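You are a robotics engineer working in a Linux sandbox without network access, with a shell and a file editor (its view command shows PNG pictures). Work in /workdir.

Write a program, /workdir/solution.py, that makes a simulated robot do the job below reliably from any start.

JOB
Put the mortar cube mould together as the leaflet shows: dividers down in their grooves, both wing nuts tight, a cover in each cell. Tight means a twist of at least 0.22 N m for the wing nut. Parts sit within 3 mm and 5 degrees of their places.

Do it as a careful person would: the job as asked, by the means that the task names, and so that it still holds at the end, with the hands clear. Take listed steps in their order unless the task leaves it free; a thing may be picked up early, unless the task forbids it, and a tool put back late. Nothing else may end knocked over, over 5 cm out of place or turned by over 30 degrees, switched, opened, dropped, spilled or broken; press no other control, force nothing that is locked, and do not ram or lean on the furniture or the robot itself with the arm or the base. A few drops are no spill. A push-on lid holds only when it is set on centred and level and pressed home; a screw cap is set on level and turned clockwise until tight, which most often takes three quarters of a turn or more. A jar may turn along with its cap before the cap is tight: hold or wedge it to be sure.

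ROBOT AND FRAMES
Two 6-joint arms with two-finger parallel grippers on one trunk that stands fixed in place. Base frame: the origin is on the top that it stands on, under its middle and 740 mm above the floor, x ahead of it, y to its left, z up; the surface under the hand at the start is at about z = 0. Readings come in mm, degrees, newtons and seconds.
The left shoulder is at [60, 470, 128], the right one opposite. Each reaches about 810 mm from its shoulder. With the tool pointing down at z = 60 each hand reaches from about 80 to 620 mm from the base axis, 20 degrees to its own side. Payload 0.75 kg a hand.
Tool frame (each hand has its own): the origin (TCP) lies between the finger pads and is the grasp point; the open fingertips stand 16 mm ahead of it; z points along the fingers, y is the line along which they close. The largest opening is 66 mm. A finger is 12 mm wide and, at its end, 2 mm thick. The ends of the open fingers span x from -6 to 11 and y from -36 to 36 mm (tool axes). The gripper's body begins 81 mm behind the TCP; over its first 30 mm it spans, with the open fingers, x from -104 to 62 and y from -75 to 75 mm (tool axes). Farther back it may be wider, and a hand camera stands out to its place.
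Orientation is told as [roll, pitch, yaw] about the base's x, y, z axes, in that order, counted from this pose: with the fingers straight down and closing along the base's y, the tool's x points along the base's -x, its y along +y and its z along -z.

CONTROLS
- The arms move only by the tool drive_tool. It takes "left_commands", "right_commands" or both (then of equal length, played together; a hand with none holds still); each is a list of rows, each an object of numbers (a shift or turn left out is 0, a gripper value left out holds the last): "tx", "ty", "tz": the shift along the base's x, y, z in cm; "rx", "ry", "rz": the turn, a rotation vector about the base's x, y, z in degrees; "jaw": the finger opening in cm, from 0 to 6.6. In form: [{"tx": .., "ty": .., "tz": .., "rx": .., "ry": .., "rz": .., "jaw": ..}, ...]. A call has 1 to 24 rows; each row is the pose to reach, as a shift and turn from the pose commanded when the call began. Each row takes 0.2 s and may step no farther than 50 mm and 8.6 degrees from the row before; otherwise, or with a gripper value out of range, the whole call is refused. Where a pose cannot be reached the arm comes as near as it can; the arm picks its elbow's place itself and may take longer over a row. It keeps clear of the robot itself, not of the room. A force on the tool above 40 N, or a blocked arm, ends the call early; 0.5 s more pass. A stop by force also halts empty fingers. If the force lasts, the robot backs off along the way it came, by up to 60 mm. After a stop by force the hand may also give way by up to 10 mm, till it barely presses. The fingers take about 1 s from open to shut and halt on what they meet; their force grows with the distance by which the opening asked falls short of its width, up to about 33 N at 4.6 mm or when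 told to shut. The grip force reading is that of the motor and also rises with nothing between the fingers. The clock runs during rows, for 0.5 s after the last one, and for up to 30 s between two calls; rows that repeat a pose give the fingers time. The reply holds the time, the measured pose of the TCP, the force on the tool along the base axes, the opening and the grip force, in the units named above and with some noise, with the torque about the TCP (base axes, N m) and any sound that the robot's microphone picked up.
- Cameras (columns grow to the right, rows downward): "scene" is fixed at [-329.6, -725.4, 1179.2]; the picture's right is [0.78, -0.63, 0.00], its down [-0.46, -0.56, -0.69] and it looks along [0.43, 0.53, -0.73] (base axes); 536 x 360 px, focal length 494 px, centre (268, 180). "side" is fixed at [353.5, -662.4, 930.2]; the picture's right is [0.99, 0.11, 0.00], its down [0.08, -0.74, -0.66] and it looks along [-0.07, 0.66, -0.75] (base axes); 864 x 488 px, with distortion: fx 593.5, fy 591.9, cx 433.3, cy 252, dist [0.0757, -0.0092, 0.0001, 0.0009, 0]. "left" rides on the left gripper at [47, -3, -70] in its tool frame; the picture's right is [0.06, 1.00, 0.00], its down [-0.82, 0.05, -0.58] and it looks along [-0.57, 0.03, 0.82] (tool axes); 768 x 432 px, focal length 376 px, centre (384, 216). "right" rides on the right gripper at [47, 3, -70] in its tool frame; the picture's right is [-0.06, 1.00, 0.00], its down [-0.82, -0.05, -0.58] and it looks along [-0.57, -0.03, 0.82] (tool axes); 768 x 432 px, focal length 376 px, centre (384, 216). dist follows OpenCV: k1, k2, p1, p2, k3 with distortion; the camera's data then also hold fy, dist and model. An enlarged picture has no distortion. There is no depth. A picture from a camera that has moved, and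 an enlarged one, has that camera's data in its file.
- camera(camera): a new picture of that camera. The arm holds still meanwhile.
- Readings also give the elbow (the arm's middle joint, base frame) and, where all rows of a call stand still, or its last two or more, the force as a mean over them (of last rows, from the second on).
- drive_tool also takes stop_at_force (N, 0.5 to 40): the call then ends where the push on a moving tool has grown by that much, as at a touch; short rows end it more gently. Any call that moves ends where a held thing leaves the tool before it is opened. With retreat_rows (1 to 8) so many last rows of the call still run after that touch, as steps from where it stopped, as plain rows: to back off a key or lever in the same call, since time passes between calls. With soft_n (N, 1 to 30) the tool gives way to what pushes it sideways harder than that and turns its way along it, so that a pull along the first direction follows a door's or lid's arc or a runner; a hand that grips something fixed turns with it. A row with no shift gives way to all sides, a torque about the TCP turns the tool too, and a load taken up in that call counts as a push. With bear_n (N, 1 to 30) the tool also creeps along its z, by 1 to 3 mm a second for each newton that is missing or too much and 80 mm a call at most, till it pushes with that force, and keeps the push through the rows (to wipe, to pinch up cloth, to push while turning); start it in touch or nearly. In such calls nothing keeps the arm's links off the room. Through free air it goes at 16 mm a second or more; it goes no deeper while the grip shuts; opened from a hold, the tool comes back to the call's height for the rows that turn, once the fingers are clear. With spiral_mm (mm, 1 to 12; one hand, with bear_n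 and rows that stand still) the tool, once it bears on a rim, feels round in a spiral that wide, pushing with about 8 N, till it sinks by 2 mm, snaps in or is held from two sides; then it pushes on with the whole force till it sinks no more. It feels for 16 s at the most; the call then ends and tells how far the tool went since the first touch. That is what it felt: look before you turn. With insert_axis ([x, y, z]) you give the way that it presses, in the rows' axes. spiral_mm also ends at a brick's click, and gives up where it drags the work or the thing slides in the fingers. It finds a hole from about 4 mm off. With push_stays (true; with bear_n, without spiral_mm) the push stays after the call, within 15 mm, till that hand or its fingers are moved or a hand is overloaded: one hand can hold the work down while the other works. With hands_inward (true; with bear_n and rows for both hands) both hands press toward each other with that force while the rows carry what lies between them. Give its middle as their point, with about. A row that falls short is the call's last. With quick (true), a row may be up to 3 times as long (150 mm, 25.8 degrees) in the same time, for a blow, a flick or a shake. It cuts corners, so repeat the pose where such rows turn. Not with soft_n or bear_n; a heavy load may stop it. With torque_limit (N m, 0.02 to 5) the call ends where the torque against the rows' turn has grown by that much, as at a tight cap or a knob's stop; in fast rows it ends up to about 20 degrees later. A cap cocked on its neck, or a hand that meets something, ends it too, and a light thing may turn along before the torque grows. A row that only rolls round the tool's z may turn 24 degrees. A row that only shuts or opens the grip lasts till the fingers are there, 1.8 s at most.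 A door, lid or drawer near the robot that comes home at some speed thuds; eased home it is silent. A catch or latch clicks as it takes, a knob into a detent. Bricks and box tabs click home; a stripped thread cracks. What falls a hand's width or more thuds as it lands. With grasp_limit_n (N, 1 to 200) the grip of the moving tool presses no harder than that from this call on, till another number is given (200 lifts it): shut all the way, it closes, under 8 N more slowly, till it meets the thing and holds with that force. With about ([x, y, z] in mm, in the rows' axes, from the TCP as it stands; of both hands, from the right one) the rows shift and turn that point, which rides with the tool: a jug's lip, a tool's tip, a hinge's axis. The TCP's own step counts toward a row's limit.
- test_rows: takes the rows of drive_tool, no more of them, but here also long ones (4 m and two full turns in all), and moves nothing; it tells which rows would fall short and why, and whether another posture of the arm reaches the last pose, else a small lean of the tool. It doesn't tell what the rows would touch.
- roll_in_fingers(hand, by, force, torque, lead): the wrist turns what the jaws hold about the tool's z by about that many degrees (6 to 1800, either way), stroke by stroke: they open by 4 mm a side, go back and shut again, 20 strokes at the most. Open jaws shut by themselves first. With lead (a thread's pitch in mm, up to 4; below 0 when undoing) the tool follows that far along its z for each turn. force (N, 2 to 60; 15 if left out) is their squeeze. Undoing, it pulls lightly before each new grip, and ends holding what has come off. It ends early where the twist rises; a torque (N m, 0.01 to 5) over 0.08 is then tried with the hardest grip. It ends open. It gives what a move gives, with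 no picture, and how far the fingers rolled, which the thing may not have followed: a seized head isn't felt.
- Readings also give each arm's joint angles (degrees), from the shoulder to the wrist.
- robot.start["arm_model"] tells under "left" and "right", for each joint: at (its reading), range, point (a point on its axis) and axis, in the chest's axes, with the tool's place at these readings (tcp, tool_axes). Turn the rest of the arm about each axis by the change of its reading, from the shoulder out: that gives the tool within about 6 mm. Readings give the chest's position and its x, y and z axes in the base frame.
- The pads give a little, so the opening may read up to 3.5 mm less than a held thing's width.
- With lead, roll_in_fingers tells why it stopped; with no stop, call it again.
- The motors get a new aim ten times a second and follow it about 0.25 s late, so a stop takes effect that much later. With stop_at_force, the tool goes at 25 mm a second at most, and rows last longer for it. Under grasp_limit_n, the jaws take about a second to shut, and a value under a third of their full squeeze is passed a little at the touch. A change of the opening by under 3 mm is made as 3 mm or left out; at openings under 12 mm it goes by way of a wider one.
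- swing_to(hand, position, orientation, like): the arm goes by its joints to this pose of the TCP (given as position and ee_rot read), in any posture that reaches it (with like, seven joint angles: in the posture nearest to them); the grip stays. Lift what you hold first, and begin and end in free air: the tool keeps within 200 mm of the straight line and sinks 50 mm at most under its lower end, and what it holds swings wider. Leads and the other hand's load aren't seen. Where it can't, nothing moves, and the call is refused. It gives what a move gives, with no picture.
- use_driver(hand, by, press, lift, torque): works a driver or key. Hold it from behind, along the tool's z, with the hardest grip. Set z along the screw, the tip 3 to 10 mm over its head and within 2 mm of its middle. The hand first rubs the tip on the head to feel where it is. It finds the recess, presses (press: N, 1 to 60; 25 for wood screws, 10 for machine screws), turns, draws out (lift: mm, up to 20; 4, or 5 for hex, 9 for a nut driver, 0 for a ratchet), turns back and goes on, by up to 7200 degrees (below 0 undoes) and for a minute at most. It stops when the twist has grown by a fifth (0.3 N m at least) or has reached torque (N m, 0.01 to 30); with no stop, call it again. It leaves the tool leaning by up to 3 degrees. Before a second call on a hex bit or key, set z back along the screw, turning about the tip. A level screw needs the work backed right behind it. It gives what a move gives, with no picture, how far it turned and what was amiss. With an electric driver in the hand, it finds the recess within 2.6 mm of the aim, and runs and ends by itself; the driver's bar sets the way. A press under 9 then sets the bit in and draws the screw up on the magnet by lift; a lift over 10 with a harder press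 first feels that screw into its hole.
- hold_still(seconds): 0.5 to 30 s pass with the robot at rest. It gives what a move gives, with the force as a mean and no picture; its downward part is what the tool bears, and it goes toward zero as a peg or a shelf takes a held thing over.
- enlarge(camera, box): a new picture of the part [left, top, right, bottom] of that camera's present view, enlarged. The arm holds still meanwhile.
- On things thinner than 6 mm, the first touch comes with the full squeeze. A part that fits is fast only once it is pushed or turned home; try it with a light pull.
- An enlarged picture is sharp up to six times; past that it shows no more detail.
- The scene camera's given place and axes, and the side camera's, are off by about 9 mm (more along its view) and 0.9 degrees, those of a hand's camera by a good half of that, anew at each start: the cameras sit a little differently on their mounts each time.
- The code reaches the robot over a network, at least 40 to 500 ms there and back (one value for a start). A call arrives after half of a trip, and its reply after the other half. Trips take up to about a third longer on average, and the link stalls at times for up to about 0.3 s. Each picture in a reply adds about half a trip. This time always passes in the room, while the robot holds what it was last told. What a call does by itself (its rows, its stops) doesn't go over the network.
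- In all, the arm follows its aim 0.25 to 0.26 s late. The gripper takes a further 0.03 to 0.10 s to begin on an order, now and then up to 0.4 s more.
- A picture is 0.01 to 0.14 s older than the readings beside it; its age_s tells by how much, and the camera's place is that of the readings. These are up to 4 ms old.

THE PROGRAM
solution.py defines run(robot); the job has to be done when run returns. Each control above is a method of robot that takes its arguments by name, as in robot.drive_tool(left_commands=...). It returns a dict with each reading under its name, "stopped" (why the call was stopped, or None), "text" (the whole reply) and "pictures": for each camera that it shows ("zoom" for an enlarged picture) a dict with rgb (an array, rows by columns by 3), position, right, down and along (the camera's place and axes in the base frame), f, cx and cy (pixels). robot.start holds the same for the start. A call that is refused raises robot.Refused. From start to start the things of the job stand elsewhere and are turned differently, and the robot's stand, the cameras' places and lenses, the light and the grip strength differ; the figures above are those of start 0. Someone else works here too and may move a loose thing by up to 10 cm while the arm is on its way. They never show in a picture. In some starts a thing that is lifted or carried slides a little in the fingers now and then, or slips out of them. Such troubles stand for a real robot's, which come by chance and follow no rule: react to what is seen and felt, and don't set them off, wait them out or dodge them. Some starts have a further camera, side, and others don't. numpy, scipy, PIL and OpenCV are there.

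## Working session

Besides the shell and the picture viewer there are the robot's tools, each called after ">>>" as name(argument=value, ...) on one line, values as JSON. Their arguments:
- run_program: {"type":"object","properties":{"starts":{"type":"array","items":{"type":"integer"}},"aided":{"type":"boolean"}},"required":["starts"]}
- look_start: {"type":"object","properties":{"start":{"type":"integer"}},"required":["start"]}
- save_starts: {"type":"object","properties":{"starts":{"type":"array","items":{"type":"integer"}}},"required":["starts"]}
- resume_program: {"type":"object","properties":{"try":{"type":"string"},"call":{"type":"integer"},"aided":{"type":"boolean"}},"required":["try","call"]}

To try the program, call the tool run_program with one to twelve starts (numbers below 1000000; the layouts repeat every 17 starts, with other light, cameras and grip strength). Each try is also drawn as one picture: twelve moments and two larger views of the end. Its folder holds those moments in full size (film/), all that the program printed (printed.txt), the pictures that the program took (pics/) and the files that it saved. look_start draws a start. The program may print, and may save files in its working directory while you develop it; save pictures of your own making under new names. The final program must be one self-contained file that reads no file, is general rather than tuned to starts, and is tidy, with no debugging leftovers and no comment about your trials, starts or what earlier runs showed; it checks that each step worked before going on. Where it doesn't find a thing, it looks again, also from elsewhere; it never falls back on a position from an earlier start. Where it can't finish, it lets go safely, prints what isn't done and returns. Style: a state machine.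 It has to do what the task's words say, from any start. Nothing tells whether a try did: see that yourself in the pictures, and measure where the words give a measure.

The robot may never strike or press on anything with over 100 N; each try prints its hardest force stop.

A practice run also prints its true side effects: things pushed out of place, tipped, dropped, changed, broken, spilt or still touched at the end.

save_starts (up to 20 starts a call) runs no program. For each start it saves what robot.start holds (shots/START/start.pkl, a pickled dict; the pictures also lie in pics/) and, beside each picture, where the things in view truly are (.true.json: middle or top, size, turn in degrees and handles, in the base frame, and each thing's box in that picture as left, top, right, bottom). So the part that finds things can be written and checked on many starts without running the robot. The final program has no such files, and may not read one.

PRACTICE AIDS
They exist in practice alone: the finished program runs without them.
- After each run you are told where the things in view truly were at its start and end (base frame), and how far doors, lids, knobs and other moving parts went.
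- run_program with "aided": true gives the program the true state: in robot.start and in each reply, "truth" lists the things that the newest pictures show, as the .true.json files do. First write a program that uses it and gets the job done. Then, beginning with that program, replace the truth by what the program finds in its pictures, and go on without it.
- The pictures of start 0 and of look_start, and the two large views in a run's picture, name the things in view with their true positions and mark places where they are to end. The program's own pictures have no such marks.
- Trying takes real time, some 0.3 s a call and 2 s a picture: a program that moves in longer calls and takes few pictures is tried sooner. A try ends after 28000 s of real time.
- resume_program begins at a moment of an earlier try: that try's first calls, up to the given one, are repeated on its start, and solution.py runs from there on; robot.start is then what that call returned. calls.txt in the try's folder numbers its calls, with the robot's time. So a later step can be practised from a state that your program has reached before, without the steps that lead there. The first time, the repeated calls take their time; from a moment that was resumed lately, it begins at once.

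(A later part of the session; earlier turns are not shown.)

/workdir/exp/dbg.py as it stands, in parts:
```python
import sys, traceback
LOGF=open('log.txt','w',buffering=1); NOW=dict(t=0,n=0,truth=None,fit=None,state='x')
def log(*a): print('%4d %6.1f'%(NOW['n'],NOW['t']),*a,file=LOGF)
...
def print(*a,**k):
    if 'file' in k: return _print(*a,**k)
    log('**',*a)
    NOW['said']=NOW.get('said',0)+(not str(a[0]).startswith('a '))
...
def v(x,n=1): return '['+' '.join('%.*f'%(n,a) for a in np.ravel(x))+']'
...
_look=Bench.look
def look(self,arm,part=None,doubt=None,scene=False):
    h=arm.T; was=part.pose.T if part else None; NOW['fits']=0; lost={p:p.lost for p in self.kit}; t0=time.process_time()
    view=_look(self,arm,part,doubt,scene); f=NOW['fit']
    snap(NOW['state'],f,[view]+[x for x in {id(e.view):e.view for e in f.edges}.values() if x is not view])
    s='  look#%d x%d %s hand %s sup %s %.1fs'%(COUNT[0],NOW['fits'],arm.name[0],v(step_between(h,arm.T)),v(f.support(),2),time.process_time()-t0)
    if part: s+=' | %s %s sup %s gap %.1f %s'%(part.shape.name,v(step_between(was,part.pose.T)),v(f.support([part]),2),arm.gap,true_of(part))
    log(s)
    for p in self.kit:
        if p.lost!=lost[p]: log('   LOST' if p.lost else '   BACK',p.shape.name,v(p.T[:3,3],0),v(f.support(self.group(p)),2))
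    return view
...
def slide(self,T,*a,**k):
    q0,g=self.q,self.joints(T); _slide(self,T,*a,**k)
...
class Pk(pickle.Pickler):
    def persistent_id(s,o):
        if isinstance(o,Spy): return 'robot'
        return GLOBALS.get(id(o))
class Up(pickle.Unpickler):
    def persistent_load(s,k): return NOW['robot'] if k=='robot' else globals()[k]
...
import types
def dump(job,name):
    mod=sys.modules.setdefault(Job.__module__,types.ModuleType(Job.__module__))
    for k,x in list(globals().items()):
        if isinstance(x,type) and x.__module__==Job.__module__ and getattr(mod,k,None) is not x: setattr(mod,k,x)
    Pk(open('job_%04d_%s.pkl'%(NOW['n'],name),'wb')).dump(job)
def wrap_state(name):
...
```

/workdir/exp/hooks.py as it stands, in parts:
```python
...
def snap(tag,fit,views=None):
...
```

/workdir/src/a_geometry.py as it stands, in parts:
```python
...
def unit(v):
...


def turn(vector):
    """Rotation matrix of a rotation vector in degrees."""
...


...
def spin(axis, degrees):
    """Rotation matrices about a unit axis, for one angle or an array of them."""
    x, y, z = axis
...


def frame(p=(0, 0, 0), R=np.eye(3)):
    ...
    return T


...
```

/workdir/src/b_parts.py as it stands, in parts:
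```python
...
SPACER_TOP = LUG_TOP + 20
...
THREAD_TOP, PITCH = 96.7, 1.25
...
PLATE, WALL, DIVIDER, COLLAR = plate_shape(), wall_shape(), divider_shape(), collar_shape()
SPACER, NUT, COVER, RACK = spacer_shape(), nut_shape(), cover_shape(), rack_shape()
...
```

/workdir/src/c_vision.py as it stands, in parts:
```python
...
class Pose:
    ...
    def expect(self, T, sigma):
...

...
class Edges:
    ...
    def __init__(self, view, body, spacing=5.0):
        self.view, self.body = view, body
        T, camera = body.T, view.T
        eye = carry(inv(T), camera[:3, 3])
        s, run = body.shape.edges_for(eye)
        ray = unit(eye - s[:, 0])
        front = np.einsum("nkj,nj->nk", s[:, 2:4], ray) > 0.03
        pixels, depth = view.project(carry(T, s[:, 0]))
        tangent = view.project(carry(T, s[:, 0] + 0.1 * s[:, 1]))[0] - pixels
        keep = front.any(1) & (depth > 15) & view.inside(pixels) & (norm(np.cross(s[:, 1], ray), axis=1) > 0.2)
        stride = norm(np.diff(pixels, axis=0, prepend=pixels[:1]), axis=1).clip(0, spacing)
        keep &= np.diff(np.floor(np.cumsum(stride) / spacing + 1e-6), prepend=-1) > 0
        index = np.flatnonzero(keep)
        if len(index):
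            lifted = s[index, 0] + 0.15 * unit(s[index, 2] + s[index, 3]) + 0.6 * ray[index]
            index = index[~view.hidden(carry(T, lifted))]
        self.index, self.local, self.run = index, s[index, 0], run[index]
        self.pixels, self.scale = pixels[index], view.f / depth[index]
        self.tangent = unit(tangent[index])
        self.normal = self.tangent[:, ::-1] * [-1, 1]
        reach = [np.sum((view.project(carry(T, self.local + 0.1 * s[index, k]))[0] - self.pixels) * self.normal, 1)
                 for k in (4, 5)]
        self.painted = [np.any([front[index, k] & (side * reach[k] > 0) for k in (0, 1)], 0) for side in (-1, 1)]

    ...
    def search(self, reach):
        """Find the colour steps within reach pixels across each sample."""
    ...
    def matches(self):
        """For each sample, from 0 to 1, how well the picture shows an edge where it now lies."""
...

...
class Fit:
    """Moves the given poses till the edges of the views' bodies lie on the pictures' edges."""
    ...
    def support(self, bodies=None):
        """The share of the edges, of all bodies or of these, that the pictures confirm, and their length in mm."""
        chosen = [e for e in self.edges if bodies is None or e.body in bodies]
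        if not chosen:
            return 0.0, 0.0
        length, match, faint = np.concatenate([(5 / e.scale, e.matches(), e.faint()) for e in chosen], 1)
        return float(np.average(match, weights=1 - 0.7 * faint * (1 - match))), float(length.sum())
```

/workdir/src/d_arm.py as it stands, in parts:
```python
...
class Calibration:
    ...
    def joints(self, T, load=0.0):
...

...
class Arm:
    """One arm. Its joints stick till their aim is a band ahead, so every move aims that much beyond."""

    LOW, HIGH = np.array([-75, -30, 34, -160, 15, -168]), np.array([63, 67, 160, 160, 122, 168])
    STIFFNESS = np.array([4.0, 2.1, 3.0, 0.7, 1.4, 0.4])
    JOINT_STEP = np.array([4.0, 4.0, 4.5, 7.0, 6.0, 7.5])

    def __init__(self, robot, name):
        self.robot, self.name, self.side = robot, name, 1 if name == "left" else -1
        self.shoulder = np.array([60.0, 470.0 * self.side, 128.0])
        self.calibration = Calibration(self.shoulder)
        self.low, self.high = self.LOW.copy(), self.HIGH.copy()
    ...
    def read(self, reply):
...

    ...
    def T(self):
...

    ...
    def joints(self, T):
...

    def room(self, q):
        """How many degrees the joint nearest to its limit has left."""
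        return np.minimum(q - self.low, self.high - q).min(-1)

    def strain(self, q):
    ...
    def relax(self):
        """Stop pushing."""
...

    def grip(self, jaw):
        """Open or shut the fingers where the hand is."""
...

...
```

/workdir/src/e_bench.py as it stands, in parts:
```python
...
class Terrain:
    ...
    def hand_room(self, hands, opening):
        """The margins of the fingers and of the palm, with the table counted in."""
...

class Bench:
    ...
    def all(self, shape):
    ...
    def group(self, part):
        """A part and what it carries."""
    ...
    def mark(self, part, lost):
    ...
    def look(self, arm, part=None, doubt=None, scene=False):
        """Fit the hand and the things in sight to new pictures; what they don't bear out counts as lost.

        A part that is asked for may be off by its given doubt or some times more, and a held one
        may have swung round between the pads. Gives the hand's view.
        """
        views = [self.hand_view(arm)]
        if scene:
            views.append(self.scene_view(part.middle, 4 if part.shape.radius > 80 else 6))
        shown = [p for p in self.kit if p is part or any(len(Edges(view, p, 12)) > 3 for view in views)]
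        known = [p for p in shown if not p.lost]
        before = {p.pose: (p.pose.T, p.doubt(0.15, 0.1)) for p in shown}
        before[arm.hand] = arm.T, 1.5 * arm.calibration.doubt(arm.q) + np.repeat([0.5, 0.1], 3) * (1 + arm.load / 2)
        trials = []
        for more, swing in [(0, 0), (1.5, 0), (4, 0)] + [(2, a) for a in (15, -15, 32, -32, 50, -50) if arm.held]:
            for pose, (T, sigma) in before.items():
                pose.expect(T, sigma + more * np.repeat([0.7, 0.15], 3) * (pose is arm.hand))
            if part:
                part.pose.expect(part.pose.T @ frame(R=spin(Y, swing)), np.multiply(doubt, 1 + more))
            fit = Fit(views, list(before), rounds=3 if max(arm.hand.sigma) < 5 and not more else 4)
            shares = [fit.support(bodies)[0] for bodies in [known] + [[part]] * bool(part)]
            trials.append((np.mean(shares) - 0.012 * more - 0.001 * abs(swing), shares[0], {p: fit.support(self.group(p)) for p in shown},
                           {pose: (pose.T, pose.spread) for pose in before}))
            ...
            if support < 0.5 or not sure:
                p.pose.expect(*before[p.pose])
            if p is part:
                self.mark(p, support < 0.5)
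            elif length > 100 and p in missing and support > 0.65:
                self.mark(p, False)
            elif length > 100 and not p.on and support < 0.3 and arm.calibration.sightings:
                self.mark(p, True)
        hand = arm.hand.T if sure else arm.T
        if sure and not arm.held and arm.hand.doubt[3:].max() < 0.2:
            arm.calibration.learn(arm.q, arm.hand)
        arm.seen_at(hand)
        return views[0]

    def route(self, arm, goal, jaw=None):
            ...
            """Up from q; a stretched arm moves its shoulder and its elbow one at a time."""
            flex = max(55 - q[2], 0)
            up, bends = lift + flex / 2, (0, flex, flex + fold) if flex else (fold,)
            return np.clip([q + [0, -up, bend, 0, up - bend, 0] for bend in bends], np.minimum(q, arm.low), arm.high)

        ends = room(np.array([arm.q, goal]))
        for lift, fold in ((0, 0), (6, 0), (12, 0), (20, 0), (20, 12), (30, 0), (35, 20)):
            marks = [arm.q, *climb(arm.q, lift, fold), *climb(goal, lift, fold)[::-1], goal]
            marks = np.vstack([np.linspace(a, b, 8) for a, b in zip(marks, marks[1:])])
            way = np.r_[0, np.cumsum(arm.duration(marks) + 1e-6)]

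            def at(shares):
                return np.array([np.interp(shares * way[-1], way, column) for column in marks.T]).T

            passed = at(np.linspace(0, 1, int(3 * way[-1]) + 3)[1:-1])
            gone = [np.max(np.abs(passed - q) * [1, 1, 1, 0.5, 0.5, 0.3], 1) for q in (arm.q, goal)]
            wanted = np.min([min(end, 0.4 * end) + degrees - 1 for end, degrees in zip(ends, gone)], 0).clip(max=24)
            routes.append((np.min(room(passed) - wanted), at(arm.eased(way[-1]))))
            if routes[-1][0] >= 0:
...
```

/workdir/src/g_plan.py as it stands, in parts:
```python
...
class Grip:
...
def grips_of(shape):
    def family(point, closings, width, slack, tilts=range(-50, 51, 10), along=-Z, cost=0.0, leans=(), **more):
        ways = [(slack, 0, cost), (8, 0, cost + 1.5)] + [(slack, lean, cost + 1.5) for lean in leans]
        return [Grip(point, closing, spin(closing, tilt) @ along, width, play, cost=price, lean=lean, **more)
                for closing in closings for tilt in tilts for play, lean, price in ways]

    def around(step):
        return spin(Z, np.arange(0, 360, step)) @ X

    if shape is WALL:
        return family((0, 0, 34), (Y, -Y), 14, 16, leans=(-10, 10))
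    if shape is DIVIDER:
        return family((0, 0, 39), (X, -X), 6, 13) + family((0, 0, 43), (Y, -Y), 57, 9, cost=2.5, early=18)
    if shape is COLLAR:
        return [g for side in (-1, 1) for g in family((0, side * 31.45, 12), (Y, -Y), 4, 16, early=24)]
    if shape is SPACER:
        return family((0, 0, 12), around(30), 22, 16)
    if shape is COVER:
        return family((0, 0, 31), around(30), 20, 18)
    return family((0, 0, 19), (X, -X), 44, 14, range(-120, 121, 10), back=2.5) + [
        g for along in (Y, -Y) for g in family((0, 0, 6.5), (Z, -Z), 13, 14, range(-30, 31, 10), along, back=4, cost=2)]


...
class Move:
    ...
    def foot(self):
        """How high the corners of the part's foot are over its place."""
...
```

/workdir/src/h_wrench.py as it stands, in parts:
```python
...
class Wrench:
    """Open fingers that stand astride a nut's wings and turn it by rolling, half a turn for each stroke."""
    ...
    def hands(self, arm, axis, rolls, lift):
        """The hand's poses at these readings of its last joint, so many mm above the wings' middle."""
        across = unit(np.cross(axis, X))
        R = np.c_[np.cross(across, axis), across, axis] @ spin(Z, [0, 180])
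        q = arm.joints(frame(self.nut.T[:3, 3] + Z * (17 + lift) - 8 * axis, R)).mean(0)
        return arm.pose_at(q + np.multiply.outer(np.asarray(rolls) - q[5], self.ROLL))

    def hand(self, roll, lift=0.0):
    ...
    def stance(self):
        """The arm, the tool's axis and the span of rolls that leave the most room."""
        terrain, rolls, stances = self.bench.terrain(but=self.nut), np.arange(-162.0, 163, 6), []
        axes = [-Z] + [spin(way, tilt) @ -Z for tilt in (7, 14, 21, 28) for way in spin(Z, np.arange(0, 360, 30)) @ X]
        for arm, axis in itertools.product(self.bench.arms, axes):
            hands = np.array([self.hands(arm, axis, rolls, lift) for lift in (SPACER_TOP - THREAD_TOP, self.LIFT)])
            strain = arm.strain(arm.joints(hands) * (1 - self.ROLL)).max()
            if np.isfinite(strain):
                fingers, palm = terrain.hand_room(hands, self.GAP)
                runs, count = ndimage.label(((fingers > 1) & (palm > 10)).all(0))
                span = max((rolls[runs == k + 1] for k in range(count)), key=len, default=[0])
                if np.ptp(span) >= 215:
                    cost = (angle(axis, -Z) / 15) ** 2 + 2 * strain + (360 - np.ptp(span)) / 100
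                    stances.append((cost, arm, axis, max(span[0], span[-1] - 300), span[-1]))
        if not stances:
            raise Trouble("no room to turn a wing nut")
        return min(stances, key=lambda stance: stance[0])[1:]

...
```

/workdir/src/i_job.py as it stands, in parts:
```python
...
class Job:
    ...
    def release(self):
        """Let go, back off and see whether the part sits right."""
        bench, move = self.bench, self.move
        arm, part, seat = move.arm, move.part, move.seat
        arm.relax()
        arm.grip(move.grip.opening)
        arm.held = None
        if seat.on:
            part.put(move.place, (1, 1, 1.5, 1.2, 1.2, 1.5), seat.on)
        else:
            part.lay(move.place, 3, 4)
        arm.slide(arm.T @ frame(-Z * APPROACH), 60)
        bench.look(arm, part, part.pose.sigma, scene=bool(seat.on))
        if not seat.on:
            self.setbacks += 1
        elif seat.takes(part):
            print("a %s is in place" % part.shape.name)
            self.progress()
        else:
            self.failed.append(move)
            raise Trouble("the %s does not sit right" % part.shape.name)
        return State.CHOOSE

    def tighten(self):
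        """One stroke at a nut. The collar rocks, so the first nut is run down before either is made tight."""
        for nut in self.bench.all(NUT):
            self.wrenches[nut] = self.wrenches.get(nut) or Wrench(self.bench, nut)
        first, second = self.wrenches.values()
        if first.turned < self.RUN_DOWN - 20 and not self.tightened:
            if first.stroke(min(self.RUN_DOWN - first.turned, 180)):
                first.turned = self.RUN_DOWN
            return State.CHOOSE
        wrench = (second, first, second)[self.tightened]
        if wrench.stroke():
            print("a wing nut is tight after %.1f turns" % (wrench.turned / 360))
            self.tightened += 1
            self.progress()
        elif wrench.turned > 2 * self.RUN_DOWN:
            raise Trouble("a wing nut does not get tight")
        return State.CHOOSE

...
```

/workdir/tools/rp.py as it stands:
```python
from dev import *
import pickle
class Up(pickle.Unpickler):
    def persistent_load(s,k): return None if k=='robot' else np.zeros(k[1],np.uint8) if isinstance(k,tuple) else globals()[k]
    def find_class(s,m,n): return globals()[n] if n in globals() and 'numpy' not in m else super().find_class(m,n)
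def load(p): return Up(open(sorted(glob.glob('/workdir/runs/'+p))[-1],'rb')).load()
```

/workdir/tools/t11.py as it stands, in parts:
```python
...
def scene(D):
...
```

```bash
cd /workdir && cat > tools/t26.py <<'E'
import sys,glob,re
for d in sorted(glob.glob('/workdir/runs/%s*'%sys.argv[1])):
    cur=None; out=[]; ent=None
    for l in open(d+'/log.txt'):
        m=re.search(r'plan (\w+) ',l)
        if m: cur=m.group(1)
        m=re.search(r'entry \[(.*)\]',l)
        if m: ent=m.group(1).split()
        m=re.search(r'lower (\w+) \[(.*?)\]',l)
        if m and cur==sys.argv[2]: x=m.group(2).split(); out.append('(%s,%s)>%s,%s,%s'%(ent[0],ent[1],x[0],x[1],x[2]))
    print(d[-7:],' | '.join(out))
E
python tools/t26.py 033 spacer; python tools/t26.py 030 spacer;  python tools/t26.py 029 spacer
```

```text
start62 (0.9,-0.1)>0.0,-0.5,-0.4 | (0.1,0.4)>-0.2,-0.3,0.1
start68 (-0.6,-0.3)>-0.5,1.6,-1.0 | (0.7,-0.3)>0.5,0.7,-0.8
start73 
start75 
start76 (-0.3,-0.3)>0.5,0.4,-1.4 | (-0.1,-0.4)>0.3,-0.4,0.3
start77 (-0.5,0.2)>-0.7,0.6,-2.9 | (-0.2,0.7)>-0.9,-0.3,-1.9
start78 (0.4,0.6)>-0.7,-0.0,-0.9 | (0.4,-0.6)>-0.1,0.2,-0.4
start80 
start81 (0.2,-0.3)>-0.5,-0.3,-0.2 | (-0.8,0.2)>0.5,0.2,-1.3
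start82 (1.0,-0.0)>-0.7,0.6,12.6 | (0.3,-0.9)>0.7,0.6,12.6 | (-0.5,0.2)>1.5,0.5,12.1 | (-0.3,0.1)>-0.7,0.1,12.3
start83 (0.6,-0.7)>-0.4,-0.0,-0.7 | (-0.2,-0.4)>0.7,0.5,0.2
start84 (-0.5,0.5)>0.1,0.8,-0.6 | (-0.7,0.0)>0.5,1.1,12.9
start52 (0.9,0.2)>0.9,0.7,12.7 | (-0.4,-0.2)>0.0,1.1,-2.2 | (-0.1,0.4)>-0.3,0.3,-0.3
start55 (-0.7,-0.5)>-0.4,0.5,-0.1 | (0.2,1.2)>-1.1,0.7,-1.1
start57 (-0.0,0.1)>0.5,0.2,-0.5 | (-0.4,0.5)>0.6,0.3,0.1
start62 
start52 
start53 (1.2,-0.3)>0.6,-0.6,12.4 | (0.1,-0.3)>-0.3,-0.8,-1.1 | (-1.1,-0.8)>0.1,0.5,-1.3
start54 (-1.3,0.2)>0.7,0.5,11.9 | (0.0,-0.1)>0.4,0.2,-0.3 | (0.8,-0.5)>-0.4,0.8,0.5
start55 
```

View /workdir/runs/036_start82/041_z.jpg

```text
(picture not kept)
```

```bash
cd /workdir && cat tools/t25.py tools/dev.py | head -70; ls -la runs/033_start82/job_0800*; ls runs/033_start82/pics | head -8; cat runs/033_start82/pics/$(ls runs/033_start82/pics | grep json | sed -n 20p)
```

```text
from rp import *
j=load('033_start82/job_0800*'); b=j.bench
for nut in b.all(NUT):
    w=Wrench.__new__(Wrench); w.bench,w.nut=b,nut; print(nut.T[:3,3], [a.calibration.shift for a in b.arms])
    terrain, rolls = b.terrain(but=nut), np.arange(-162.0, 163, 6)
    if nut.T[0,3]>200: continue
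    for arm in b.arms:
      for tilt in (14,21,28,35,42):
        o=[]
        for az in range(0,360,30):
            axis=spin(spin(Z,az)@X,tilt)@-Z
            hands = np.array([w.hands(arm, axis, rolls, lift) for lift in (SPACER_TOP - THREAD_TOP, w.LIFT)])
            q=arm.joints(hands)*(1-w.ROLL); strain = arm.strain(q).max()
            f,p=terrain.hand_room(hands,w.GAP); runs,c=ndimage.label(((f>1)&(p>10)).all(0)); span=max((rolls[runs==k+1] for k in range(c)),key=len,default=[0])
            o.append('%3d%s'%(np.ptp(span),'*' if np.isfinite(strain) else 'j%d'%np.argmin(np.minimum(q-arm.low,arm.high-q).min((0,1)))))
        print(arm.name,tilt,' '.join(o))
import sys,time; sys.path.insert(0,'/workdir/tools')
from common import *
for f in sorted(glob.glob('/workdir/src/*.py')): exec(compile(open(f).read(),f,'exec'))
exec(open('/workdir/exp/hooks.py').read())
class Rb:
    def __init__(s,i): s.start=start(i); s.start['truth']=truth(i)
    def hold_still(s,**k): return s.start
    def camera(s,**k): return s.start
-rw-r--r-- 1 agent agent 645062 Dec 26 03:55 runs/033_start82/job_0800_choose.pkl
000_left.json
000_left.png
000_right.json
000_right.png
000_scene.json
000_scene.png
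000_side.json
000_side.png
{"position": [-128.4, -554.9, 906.0], "right": [0.7527, -0.6584, 0.0], "down": [-0.4814, -0.5503, -0.6822], "along": [0.4492, 0.5134, -0.7312], "f": 1339.0, "cx": 268.0, "cy": 540.0, "age_s": 0.11}
```

```bash
cd /workdir/tools && sed -i 's/for tilt in (14,21,28,35,42)/for tilt in (21,28,31,35,42)/' t25.py && OMP_NUM_THREADS=1 python t25.py; python - <<'E'
import json,glob
for i in range(17):
    t=json.load(open(glob.glob('/workdir/shots/%d/pics/*scene.true.json'%i)[0]))
    t=t if isinstance(t,list) else t.get('things',t)
    import numpy as np
    for x in t:
        if x['name']=='mould plate':
            a=np.radians(x['yaw']); c=np.array(x['centre'][:2]); d=126*np.array([np.cos(a),np.sin(a)]); print(i,c,x['yaw'],(c+d).round(),(c-d).round())
E
```

```text
[100.69  60.34  96.7 ] [array([19.03, 24.32, -0.  ]), array([ 9.79, 21.14, -0.  ])]
left 21   0j0  72j0 216j0 222j0 222j0 114j0  30j0   0j0   0j0   0j0   0j0   0j0
left 28   0j0  84j0 222j0 252j0 240j0 222j0  96j0   0j0   0j0   0j0   0j0   0j0
left 31   0j0  72j0 204j0 186* 174* 144j0  84j0   0j0   0j0   0j0   0j0   0j0
left 35   0j0  54j0 144j0 144* 144* 126j0  66j0   0j0   0j0   0j0   0j0   0j0
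left 42   0j4 114j4 108* 114* 108* 114*  54j0   0j0   0j0   0j0   0j0   0j0
right 21   0j0  72j0 234j0 246j0 246j0 114j2  18j2   0j2   0j0   0j0   0j0   0j0
right 28   0j0  78j0 240j0 252j0 252j2  42j2   6j2   0j2   0j0   0j0   0j0   0j0
right 31   0j0  78j0 162* 186* 192j2  48j2   6j2   0j2   0j0   0j0   0j0   0j0
right 35   0j0  60j0 138* 138* 138j2  42j2   0j2   0j2   0j0   0j0   0j0   0j0
right 42   0j0 108j0 108* 108*  84j2  60j2   0j4   0j2   0j0   0j0   0j0   0j0
[352.48  64.94  96.7 ] [array([19.03, 24.32, -0.  ]), array([ 9.79, 21.14, -0.  ])]
0 [352. 115.] -90.0 [352. -11.] [352. 241.]
1 [369. 120.] -86.0 [378.  -6.] [360. 246.]
2 [345.  42.] 88.0 [349. 168.] [341. -84.]
3 [321.  56.] -87.0 [328. -70.] [314. 182.]
4 [352. 124.] -94.0 [343.  -2.] [361. 250.]
5 [350. 113.] -88.0 [354. -13.] [346. 239.]
6 [333. 138.] -82.0 [351.  13.] [315. 263.]
7 [349.  77.] -91.0 [347. -49.] [351. 203.]
8 [263. 241.] -170.0 [139. 219.] [387. 263.]
9 [358.  43.] -91.0 [356. -83.] [360. 169.]
10 [212. 165.] 173.0 [ 87. 180.] [337. 150.]
11 [324. 127.] -91.0 [322.   1.] [326. 253.]
12 [352.  65.] -90.0 [352. -61.] [352. 191.]
13 [360.  67.] -93.0 [353. -59.] [367. 193.]
14 [213.  44.] 1.0 [339.  46.] [87. 42.]
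15 [359.  66.] -88.0 [363. -60.] [355. 192.]
16 [308. 121.] -95.0 [297.  -5.] [319. 247.]
```

```bash
cd /workdir/tools && cat > t25.py <<'E'
from rp import *
j=load('033_start82/job_0800*'); b=j.bench
for nut in b.all(NUT):
    w=Wrench.__new__(Wrench); w.bench,w.nut=b,nut
    terrain, rolls = b.terrain(but=nut), np.arange(-162.0, 163, 6)
    if nut.T[0,3]>200: continue
    for arm in b.arms:
      for tilt in (28,31,34,37):
       for up in (0,2,4):
        o=[]
        for az in (75,90,105,120):
            axis=spin(spin(Z,az)@X,tilt)@-Z
            hands = np.array([w.hands(arm, axis, rolls, lift+up) for lift in (SPACER_TOP - THREAD_TOP, w.LIFT)])
            q=arm.joints(hands)*(1-w.ROLL)
            f,p=terrain.hand_room(hands,w.GAP)
            def sp(ok):
                runs,c=ndimage.label(ok.all(0)); return np.ptp(max((rolls[runs==k+1] for k in range(c)),key=len,default=[0]))
            o.append('%3d f%3d p%3d r%4.1f'%(sp((f>1)&(p>10)),sp(f>1),sp(p>10),arm.room(q).min()))
        print(arm.name[0],tilt,up,' | '.join(o))
E
OMP_NUM_THREADS=1 python t25.py
```

```text
l 28 0 240 f324 p240 r-1.5 | 252 f324 p252 r-0.3 | 252 f324 p252 r 0.2 | 240 f324 p240 r-0.3
l 28 2 240 f324 p240 r-1.5 | 252 f324 p252 r-0.3 | 252 f324 p252 r 0.2 | 240 f324 p240 r-0.3
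l 28 4 240 f324 p240 r-1.5 | 252 f324 p252 r-0.3 | 252 f324 p252 r 0.2 | 240 f324 p240 r-0.3
l 31 0 198 f198 p324 r-0.5 | 186 f186 p324 r 0.9 | 192 f192 p324 r 1.4 | 174 f174 p324 r 1.1
l 31 2 324 f324 p324 r-0.5 | 324 f324 p324 r 0.9 | 324 f324 p324 r 1.4 | 324 f324 p324 r 1.1
l 31 4 324 f324 p324 r-0.5 | 324 f324 p324 r 0.9 | 324 f324 p324 r 1.4 | 324 f324 p324 r 1.1
l 34 0 162 f162 p324 r 0.4 | 162 f162 p324 r 2.0 | 162 f162 p324 r 2.7 | 162 f162 p324 r 2.3
l 34 2 324 f324 p324 r 0.4 | 324 f324 p324 r 2.0 | 324 f324 p324 r 2.7 | 324 f324 p324 r 2.3
l 34 4 324 f324 p324 r 0.4 | 324 f324 p324 r 2.0 | 324 f324 p324 r 2.7 | 324 f324 p324 r 2.3
l 37 0 126 f126 p324 r 1.3 | 132 f132 p324 r 3.0 | 126 f126 p324 r 3.9 | 126 f126 p324 r 3.6
l 37 2 324 f324 p324 r 1.3 | 324 f324 p324 r 3.0 | 324 f324 p324 r 3.9 | 324 f324 p324 r 3.6
l 37 4 324 f324 p324 r 1.3 | 324 f324 p324 r 3.0 | 324 f324 p324 r 3.9 | 324 f324 p324 r 3.6
r 28 0 246 f324 p246 r-0.5 | 252 f324 p252 r-0.8 | 252 f324 p252 r-1.8 | 252 f324 p252 r-12.2
r 28 2 246 f324 p246 r-0.5 | 252 f324 p252 r-0.8 | 252 f324 p252 r-1.8 | 252 f324 p252 r-13.8
r 28 4 246 f324 p246 r-0.5 | 252 f324 p252 r-0.8 | 252 f324 p252 r-1.8 | 252 f324 p252 r-15.7
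r 31 0 174 f174 p324 r 0.6 | 186 f186 p324 r 0.2 | 186 f186 p324 r-0.9 | 192 f192 p324 r-22.4
r 31 2 324 f324 p324 r 0.6 | 324 f324 p324 r 0.2 | 324 f324 p324 r-0.9 | 324 f324 p324 r-22.4
r 31 4 324 f324 p324 r 0.6 | 324 f324 p324 r 0.2 | 324 f324 p324 r-0.9 | 324 f324 p324 r-22.4
r 34 0 156 f156 p324 r 1.7 | 156 f156 p324 r 1.1 | 156 f156 p324 r-0.1 | 156 f156 p324 r-22.4
r 34 2 324 f324 p324 r 1.7 | 324 f324 p324 r 1.1 | 324 f324 p324 r-0.1 | 324 f324 p324 r-22.4
r 34 4 324 f324 p324 r 1.7 | 324 f324 p324 r 1.1 | 324 f324 p324 r-0.1 | 324 f324 p324 r-22.4
r 37 0 120 f120 p324 r 2.7 | 126 f126 p324 r 2.0 | 126 f126 p324 r 0.7 | 120 f120 p324 r-22.4
r 37 2 324 f324 p324 r 2.7 | 324 f324 p324 r 2.0 | 324 f324 p324 r 0.7 | 168 f168 p324 r-22.4
r 37 4 324 f324 p324 r 2.7 | 324 f324 p324 r 2.0 | 324 f324 p324 r 0.7 | 150 f150 p324 r-22.4
```

```bash
cd /workdir && python - <<'E'
import re
def sub(f,a,b,n=1):
    s=open(f).read(); assert s.count(a)>=1,(f,a); assert n==0 or s.count(a)==n,(f,a,s.count(a)); open(f,'w').write(s.replace(a,b))
# directional support
sub('src/c_vision.py','''        self.pixels, self.scale = pixels[index], view.f / depth[index]
''','''        self.pixels, self.scale = pixels[index], view.f / depth[index]
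        self.across = unit(np.cross(s[index, 1], ray[index])) @ T[:3, :3].T
''')
sub('src/c_vision.py','''        length, match, faint = np.concatenate([(5 / e.scale, e.matches(), e.faint()) for e in chosen], 1)
        return float(np.average(match, weights=1 - 0.7 * faint * (1 - match))), float(length.sum())
''','''        length, match, faint = np.concatenate([(5 / e.scale, e.matches(), e.faint()) for e in chosen], 1)
        return float(np.average(match, weights=1 - 0.7 * faint * (1 - match))), float(length.sum())

    def weakest(self, bodies):
        """That share for the edges that pin the first body along one of its axes, for the axis where it is least."""
        chosen = [e for e in self.edges if e.body in bodies]
        if not chosen:
            return 0.0
        match, faint = np.concatenate([(e.matches(), e.faint()) for e in chosen], 1)
        weights = (np.vstack([e.across for e in chosen]) @ bodies[0].T[:3, :3]).T ** 2 * (1 - 0.7 * faint * (1 - match))
        return float(np.min((weights @ match + 5 * self.support(bodies)[0]) / (weights.sum(1) + 5)))
''')
s=open('src/e_bench.py').read()
a=s.index('        trials = []\n'); b=s.index('        hand = arm.hand.T if sure else arm.T')
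s=s[:a]+'''        guesses = [(0, 0 * Z)] + [(1, 180 * Z)] * (part is not None and part.shape is WALL and not part.on)
        others = [(1.5, 0 * Z), (4, 0 * Z)] + [(2, a * Y) for a in (15, -15, 32, -32, 50, -50) if arm.held]
        trials = []
        for more, swing in guesses + others:
            for pose, (T, sigma) in before.items():
                pose.expect(T, sigma + more * np.repeat([0.7, 0.15], 3) * (pose is arm.hand))
            if part:
                part.pose.expect(part.pose.T @ frame(R=turn(swing)), np.multiply(doubt, 1 + more))
            fit = Fit(views, list(before), rounds=3 if max(arm.hand.sigma) < 5 and not more else 4)
            supports = {p: (*fit.support(self.group(p)), fit.weakest(self.group(p))) for p in shown}
            shares = [fit.support(known)[0]] + ([np.mean(supports[part][::2])] if part else [])
            trials.append((np.mean(shares) - 0.012 * more - 0.001 * abs(swing[1]), shares, supports,
                           {pose: (pose.T, pose.spread) for pose in before}))
            _, shares, supports, after = max(trials, key=lambda trial: trial[0])
            if len(trials) >= len(guesses) and min(shares) > 0.7 or not known:
                break
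        for pose, (T, spread) in after.items():
            pose.T, pose.spread = T, spread
        sure, missing = shares[0] > 0.5, self.missing()
        for p, (support, length, weakest) in supports.items():
            seen, much = support > 0.5 and weakest > 0.33, length > 60 + 1.2 * p.shape.radius
            if not (seen and sure):
                p.pose.expect(*before[p.pose])
            if p is part:
                self.mark(p, not seen)
            elif much and p in missing and support > 0.65 and weakest > 0.5:
                self.mark(p, False)
            elif much and not p.on and support < 0.3 and arm.calibration.sightings:
                self.mark(p, True)
'''+s[b:]
s=s.replace('''        A part that is asked for may be off by its given doubt or some times more, and a held one
        may have swung round between the pads. Gives the hand's view.''','''        A part that is asked for may be off by its given doubt or some times more, a loose wall may face
        the other way, and a held part may have swung round between the pads. Gives the hand's view.''')
s=s.replace('''            marks = np.vstack([np.linspace(a, b, 8) for a, b in zip(marks, marks[1:])])
''','''            marks = np.vstack([np.linspace(a, b, 8) for a, b in zip(marks, marks[1:])])
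            marks[1:, 1] = np.maximum(marks[1:, 1], arm.farthest_back(marks[1:]))
''')
open('src/e_bench.py','w').write(s)
sub('src/d_arm.py','''    def room(self, q):
        """How many degrees the joint nearest to its limit has left."""
        return np.minimum(q - self.low, self.high - q).min(-1)
''','''    def farthest_back(self, q):
        """The least shoulder angle at which the upper arm stays off a wall beside the robot."""
        return -np.degrees(np.arcsin(0.25 / np.sin(np.radians(-self.side * q[..., 0])).clip(0.25, 1)))

    def room(self, q):
        """How many degrees the joint nearest to its limit has left."""
        return np.minimum(np.minimum(q - self.low, self.high - q).min(-1), q[..., 1] - self.farthest_back(q))
''')
sub('src/d_arm.py','np.array([-75, -30, 34','np.array([-75.5, -30, 34')
sub('src/g_plan.py','family((0, 0, 39), (X, -X), 6, 13) + family((0, 0, 43), (Y, -Y), 57, 9, cost=2.5, early=18)','family((0, 0, 43), (Y, -Y), 57, 9, early=18) + family((0, 0, 39), (X, -X), 6, 13, cost=3)')
sub('src/h_wrench.py','Z * (17 + lift) - 8 * axis','Z * (17 + 15 * (1 + axis[2]) + lift) - 8 * axis')
sub('src/h_wrench.py','''        axes = [-Z] + [spin(way, tilt) @ -Z for tilt in (7, 14, 21, 28) for way in spin(Z, np.arange(0, 360, 30)) @ X]
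''','''        ways = spin(Z, np.arange(0, 360, 30)) @ X
        axes = [-Z] + [spin(way, tilt) @ -Z for tilt in (7, 14, 21, 27, 32, 37) for way in ways]
''')
sub('src/i_job.py','''        arm.relax()
        arm.grip(move.grip.opening)
        arm.held = None
''','''        arm.relax()
        if seat.on and move.foot.max() > 4:
            self.jog()
        arm.grip(move.grip.opening)
        arm.held = None
''')
sub('src/i_job.py','''    def tighten(self):''','''    def jog(self):
        """Rock a part that is not yet down between loose fingers, so that it slips off any edge that it rests on."""
        arm, middle = self.move.arm, self.move.arm.T
        arm.grip(self.move.grip.width + 4)
        for side in (1, -1, 1, 0):
            arm.slide(middle @ frame(Y * 4 * side), 20, free=False)

    def tighten(self):''')
# dbg
s=open('exp/dbg.py').read()
s=s.replace('''    view=_look(self,arm,part,doubt,scene); f=NOW['fit']
    snap(NOW['state'],f,[view]+[x for x in {id(e.view):e.view for e in f.edges}.values() if x is not view])
''','''    os.makedirs('looks',exist_ok=True); NOW['small']=True; dump((self,arm,part,doubt,scene,NOW['state']),None,'looks/%04d.pkl'%NOW['n']); NOW['small']=False; n0=NOW['n']
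    view=_look(self,arm,part,doubt,scene); f=NOW['fit']; fits=NOW['fits']; pickle.dump(NOW['truth'],open('looks/%04d.tru'%n0,'wb'))
    views=[view]+[x for x in {id(e.view):e.view for e in f.edges}.values() if x is not view]; f=Fit(views,[],1); NOW['fits']=fits
    snap(NOW['state'],f,views)
''')
s=s.replace("v(f.support([part]),2),arm.gap","v([*f.support([part]),f.weakest([part])],2),arm.gap")
s=s.replace("import sys, traceback","import sys, traceback, os")
s=s.replace("        if isinstance(o,Spy): return 'robot'\n","        if isinstance(o,Spy): return 'robot'\n        if NOW.get('small') and isinstance(o,np.ndarray) and o.size>100000: return ('img',o.shape)\n")
s=s.replace("def dump(job,name):","def dump(job,name,path=None):").replace("Pk(open('job_%04d_%s.pkl'%(NOW['n'],name),'wb'))","Pk(open(path or 'job_%04d_%s.pkl'%(NOW['n'],name),'wb'))")
s=s.replace("' early %d %.1fs'","' early %d %.1fs'")
open('exp/dbg.py','w').write(s)
E
cat > exp/e20.py <<'E'
RESUME='/workdir/runs/033_start82/job_0546_insert.pkl'
E
./mk.sh dbg e20; head -3 runs/033_start82/calls.txt; sed -n '546,550p' runs/033_start82/calls.txt | cut -c1-150; ls runs/033_start82/pics | grep '^54'
```

```text
1 1.2 s hold_still
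2 1.4 s camera
3 2.9 s hold_still
546 1070.0 s enlarge
547 1072.0 s drive_tool
548 1073.2 s drive_tool
549 1073.5 s camera
550 1073.9 s enlarge
544_right.json
544_right.png
```

>>> resume_program(try="033_start82", call=546, aided=true)

```text
start 82: the program ran to its end; ended at 2236 s after 566 calls; force stops 0; side effects: none; picture: runs/037_start82/film.png
truly, at the start (base frame, mm): mould plate middle [213.0, 44.0, 49.0], turned 1.0 degrees; mould wall middle [447.0, 239.0, 25.0], turned -95.0 degrees; mould wall middle [468.0, -4.0, 25.0], turned -90.0 degrees; divider middle [344.0, 286.0, 31.0], turned -112.0 degrees; divider middle [331.0, 252.0, 31.0], turned -112.0 degrees; divider middle [317.0, 219.0, 31.0], turned -112.0 degrees; divider middle [304.0, 186.0, 31.0], turned -112.0 degrees; filling collar middle [289.0, -236.0, 10.0], turned 11.0 degrees; spacer middle [144.0, 202.0, 10.0], turned 150.0 degrees; spacer middle [397.0, -35.0, 10.0], turned 90.0 degrees; cell cover middle [243.0, 447.0, 20.0], turned -150.0 degrees; cell cover middle [416.0, 573.0, 20.0], turned -38.0 degrees; cell cover middle [419.0, 414.0, 20.0], turned -128.0 degrees; wing nut middle [225.0, -53.0, 9.0], turned -2.0 degrees; wing nut middle [493.0, 221.0, 9.0], turned -94.0 degrees; pier brick middle [438.0, -359.0, 17.0], turned 93.0 degrees
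truly, at the end (base frame, mm): mould plate middle [210.0, 32.0, 49.0], turned 7.0 degrees; mould wall middle [205.0, 64.0, 39.0], turned 6.0 degrees; mould wall middle [213.0, 0.0, 39.0], turned -173.0 degrees; divider middle [182.0, 30.0, 39.0], turned 7.0 degrees; divider middle [237.0, 35.0, 39.0], turned -173.0 degrees; divider middle [293.0, 41.0, 39.0], turned 6.0 degrees; divider middle [126.0, 23.0, 39.0], turned -173.0 degrees; filling collar middle [210.0, 33.0, 74.0], turned -173.0 degrees; spacer middle [335.0, 46.0, 80.0], turned -76.0 degrees; spacer middle [84.0, 17.0, 80.0], turned 171.0 degrees; cell cover middle [210.0, 31.0, 78.0], turned -84.0 degrees; cell cover middle [153.0, 25.0, 78.0], turned 97.0 degrees; cell cover middle [265.0, 37.0, 78.0], turned -84.0 degrees; wing nut middle [84.0, 18.0, 102.0], turned 36.0 degrees; wing nut middle [335.0, 46.0, 102.0], turned 146.0 degrees; keystone middle [474.0, -780.0, 36.0], turned -95.0 degrees
1968 tighten: a wing nut is not seen on its stud
2236 The mould is together.
```

```bash
cd /workdir && grep -n -E "lower|takes|roll |\*\*|STOP|LOST" runs/037_start82/log.txt | cut -c1-140 | sed -n '1,200p' | awk 'NR<12 || NR>22' | head -60; grep "wing nut \[" runs/037_start82/log.txt | tail -26 | cut -c1-210 | awk '{print $1,$2,$5,$7,$8,$9,$10,$11,$12,$14,$20,$21,$22,$26,$27,$29,$33,$34,$35}'
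```

```text
12: 558 1083.8   lower True [-0.8 0.4 12.6 0.8 -0.7 0.1] F [4.8 -9.0 19.1]
15: 568 1100.0   takes True [-0.3  0.2  0.2 -0.5  0.3 -0. ]
16: 568 1100.0 ** a spacer is in place
38: 605 1165.5   lower True [0.3 0.5 0.5 0.2 -0.3 0.0] F [5.7 18.5 3.7]
41: 610 1171.9   takes True [-0.5  0.2  0.2  0.2 -0.1  0. ]
42: 610 1171.9 ** a spacer is in place
60: 639 1225.6   lower True [-0.1 -0.2 -0.3 -0.1 -0.1 -0.0] F [0.7 1.6 8.7]
63: 644 1232.5   takes True [-0.1 -0.2 -0.2  0.2 -0.1  0.1]
64: 644 1232.5 ** a wing nut is in place
82: 673 1286.6   lower True [0.3 -0.2 -0.3 -0.2 -0.0 -0.0] F [-0.4 -4.6 8.2]
85: 678 1293.2   takes True [ 0.2 -0.2 -0.4 -0.3  0.1 -0.1]
119: 781 1588.1   roll l tilt 32 -37->37 of 37 twist 0.02 turned 1715 False
122: 788 1605.8   roll l tilt 7 -10->162 of 162 twist 0.05 turned 0 False
125: 798 1631.3   roll l tilt 7 -50->162 of 162 twist 0.01 turned 132 False
128: 806 1654.2   roll l tilt 7 -50->162 of 162 twist 0.12 turned 304 False
131: 816 1680.2   roll l tilt 7 -46->161 of 162 twist 0.05 turned 475 False
134: 825 1704.6   roll l tilt 7 -46->162 of 162 twist 0.03 turned 642 False
137: 833 1726.9   roll l tilt 7 -50->162 of 162 twist 0.07 turned 810 False
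140: 842 1750.7   roll l tilt 7 -48->161 of 162 twist 0.09 turned 982 False
143: 852 1776.0   roll l tilt 7 -52->161 of 162 twist 0.10 turned 1151 False
146: 861 1800.3   roll l tilt 7 -48->161 of 162 twist 0.12 turned 1325 False
149: 871 1826.1   roll l tilt 7 -46->161 of 162 twist 0.05 turned 1494 False
152: 881 1850.9   roll l tilt 7 -58->161 of 162 twist 0.14 turned 1661 False
155: 891 1874.4 STOP drive_tool stopped in row 8 (left hand): the torque grew by the amount asked; the commanded pose is now the measured on
156: 897 1881.2   roll l tilt 7 -54->32 of 162 twist 0.51 turned 1840 True
157: 899 1884.4 ** a wing nut is tight after 5.2 turns
160: 906 1904.8 STOP drive_tool stopped in row 18 (left hand): the torque grew by the amount asked; the commanded pose is now the measured o
161: 915 1915.3   roll l tilt 32 8->165 of 162 twist 0.30 turned 1750 False
164: 926 1943.6 STOP drive_tool stopped in row 7 (left hand): the torque grew by the amount asked; the commanded pose is now the measured on
165: 933 1956.4   roll l tilt 32 -118->102 of 102 twist 0.06 turned 1866 False
168: 938 1968.5    LOST plate [227 63 0] [0.22 747.84]
169: 938 1968.5    LOST collar [227 63 64] [0.09 112.92]
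170: 938 1968.5    LOST wall [226 30 14] [0.19 108.84]
171: 938 1968.5    LOST wall [225 95 14] [0.16 79.22]
172: 938 1968.5    LOST wing nut [101 60 90] [0.29 210.62]
173: 938 1968.5    LOST wing nut [353 65 90] [0.00 0.00]
174: 938 1968.5    LOST spacer [100 60 70] [0.13 20.55]
175: 938 1968.5    LOST spacer [353 64 70] [0.00 0.00]
176: 938 1968.5    LOST divider [198 62 14] [0.00 0.00]
177: 938 1968.5    LOST divider [255 62 14] [0.00 0.00]
178: 938 1968.5    LOST divider [310 63 14] [0.00 0.00]
179: 938 1968.5    LOST divider [142 61 14] [0.00 0.00]
180: 938 1968.5 ** tighten: a wing nut is not seen on its stud
186: 958 2002.5 STOP drive_tool stopped in row 6 (left hand): the torque grew by the amount asked; the commanded pose is now the measured on
187: 966 2011.7   roll l tilt 32 -92->-35 of 128 twist 0.74 turned 2047 True
188: 968 2014.8 ** a wing nut is tight after 5.7 turns
191: 975 2028.6 STOP drive_tool stopped in row 8 (left hand): the torque grew by the amount asked; the commanded pose is now the measured on
192: 981 2035.4   roll l tilt 7 -14->36 of 162 twist 0.72 turned 1886 True
193: 983 2038.6 ** a wing nut is tight after 5.3 turns
215:1016 2085.2   lower True [-0.4 1.3 0.9 2.4 1.2 -0.4] F [-10.2 19.0 0.4]
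218:1021 2092.1   takes True [-0.5  0.8  0.2  0.6  0.6 -0.4]
219:1021 2092.1 ** a cover is in place
246:1062 2153.4   lower True [-0.6 -1.9 0.3 -3.1 -0.4 -0.5] F [-7.3 17.0 0.8]
249:1067 2160.6   takes True [-0.8 -0.4  0.5  0.4  0.4 -0. ]
250:1067 2160.6 ** a cover is in place
277:1106 2221.1   lower True [1.0 0.8 0.3 1.1 -1.2 0.2] F [-0.2 -3.3 8.0]
280:1111 2228.7   takes True [ 0.9  0.8 -0.3 -0.   0.2  0.1]
281:1111 2228.7 ** a cover is in place
283:1112 2236.2 ** The mould is together.
720 1414.1 l [0.1 -0.1 0.1 -0.0 -0.0 0.0] [0.83 [-0.0 0.2 0.2 sup [0.90 0.89] [87.0, 40.0, 106.0]
730 1440.3 l [-0.1 0.4 0.6 -0.0 -0.2 0.0] [0.81 [-0.1 0.1 0.0 sup [0.94 0.93] [87.0, 40.0, 105.0]
740 1467.8 l [-0.0 -0.4 0.1 -0.1 0.0 0.0] [0.85 [0.1 -0.0 -0.1 sup [0.93 0.92] [87.0, 40.0, 105.0]
749 1494.7 l [-0.1 -0.1 -0.2 0.1 0.0 -0.0] [0.85 [-0.1 -0.1 -0.3 sup [0.94 0.94] [87.0, 40.0, 104.0]
759 1522.8 l [-0.3 0.1 0.2 0.0 -0.1 0.0] [0.85 [0.1 0.2 -0.6 sup [0.91 0.91] [87.0, 40.0, 104.0]
769 1550.8 l [0.4 0.0 0.1 0.0 0.0 -0.0] [0.85 [-0.1 -0.1 -0.5 sup [0.94 0.94] [87.0, 40.0, 103.0]
778 1578.1 l [-0.0 -0.2 -0.3 -0.1 0.0 -0.0] [0.85 [0.1 0.2 -0.4 sup [0.93 0.92] [87.0, 40.0, 102.0]
785 1595.7 l [0.5 0.4 0.1 -0.0 -0.3 0.0] [0.86 [-0.3 0.1 0.4 sup [0.91 0.91] [339.0, 46.0, 109.0]
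793 1618.3 l [0.3 0.1 0.1 -0.1 -0.0 -0.0] [0.89 [0.3 -0.0 0.3 sup [0.86 0.86] [339.0, 46.0, 108.0]
803 1644.6 l [0.1 0.1 -0.3 0.1 0.0 -0.0] [0.89 [-0.3 0.1 0.1 sup [0.88 0.88] [339.0, 46.0, 108.0]
811 1666.8 l [0.0 -0.0 0.1 -0.0 0.0 0.1] [0.89 [0.4 -0.2 0.5 sup [0.88 0.88] [339.0, 46.0, 107.0]
821 1692.6 l [-0.1 0.2 0.0 0.0 -0.0 -0.0] [0.91 [-0.3 0.2 0.3 sup [0.92 0.91] [339.0, 46.0, 106.0]
830 1717.3 l [0.1 0.1 -0.0 -0.0 0.0 0.1] [0.89 [0.4 -0.1 0.3 sup [0.87 0.86] [339.0, 46.0, 106.0]
838 1739.3 l [-0.1 -0.5 0.1 0.0 -0.0 -0.0] [0.89 [-0.4 0.1 0.2 sup [0.88 0.87] [339.0, 46.0, 105.0]
847 1763.2 l [-0.2 0.5 0.0 0.1 -0.0 0.0] [0.88 [0.4 -0.2 0.0 sup [0.85 0.83] [339.0, 46.0, 104.0]
857 1788.6 l [0.2 -0.2 0.1 -0.1 -0.0 -0.0] [0.91 [-0.4 0.2 0.2 sup [0.89 0.88] [339.0, 46.0, 104.0]
866 1812.5 l [-0.1 0.0 -0.1 -0.0 0.1 0.0] [0.91 [0.3 -0.2 -0.0 sup [0.89 0.89] [339.0, 46.0, 103.0]
876 1838.5 l [-0.0 0.2 -0.3 -0.0 -0.0 -0.0] [0.90 [-0.4 0.2 0.4 sup [0.89 0.88] [339.0, 46.0, 103.0]
886 1863.7 l [0.0 -0.4 0.0 0.1 0.0 0.1] [0.89 [0.5 -0.2 0.3 sup [0.88 0.87] [339.0, 46.0, 102.0]
901 1888.7 l [0.0 0.0 -0.0 -0.1 0.2 -0.1] [0.86 [0.3 -0.1 -0.2 sup [0.93 0.91] [87.0, 40.0, 102.0]
920 1928.0 l [0.2 -0.4 0.0 -0.1 0.1 -0.2] [0.85 [-0.2 -0.2 -0.3 sup [0.93 0.91] [87.0, 40.0, 102.0]
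938 1968.5 l [-0.0 -0.0 0.0 0.0 -0.0 0.0] [0.22 [-0.0 0.0 0.0 sup [0.29 0.19] [84.0, 18.0, 102.0]
938 1968.5 nut 60 90] [0.29 210.62]            
938 1968.5 nut 65 90] [0.00 0.00]            
953 1991.0 l [0.1 -0.1 -0.1 0.1 0.0 0.1] [0.88 [0.3 -0.1 -0.3 sup [0.89 0.86] [84.0, 18.0, 102.0]
970 2018.8 l [0.2 0.2 0.3 0.2 -0.1 0.0] [0.88 [0.2 -0.1 0.2 sup [0.92 0.92] [335.0, 46.0, 102.0]
```

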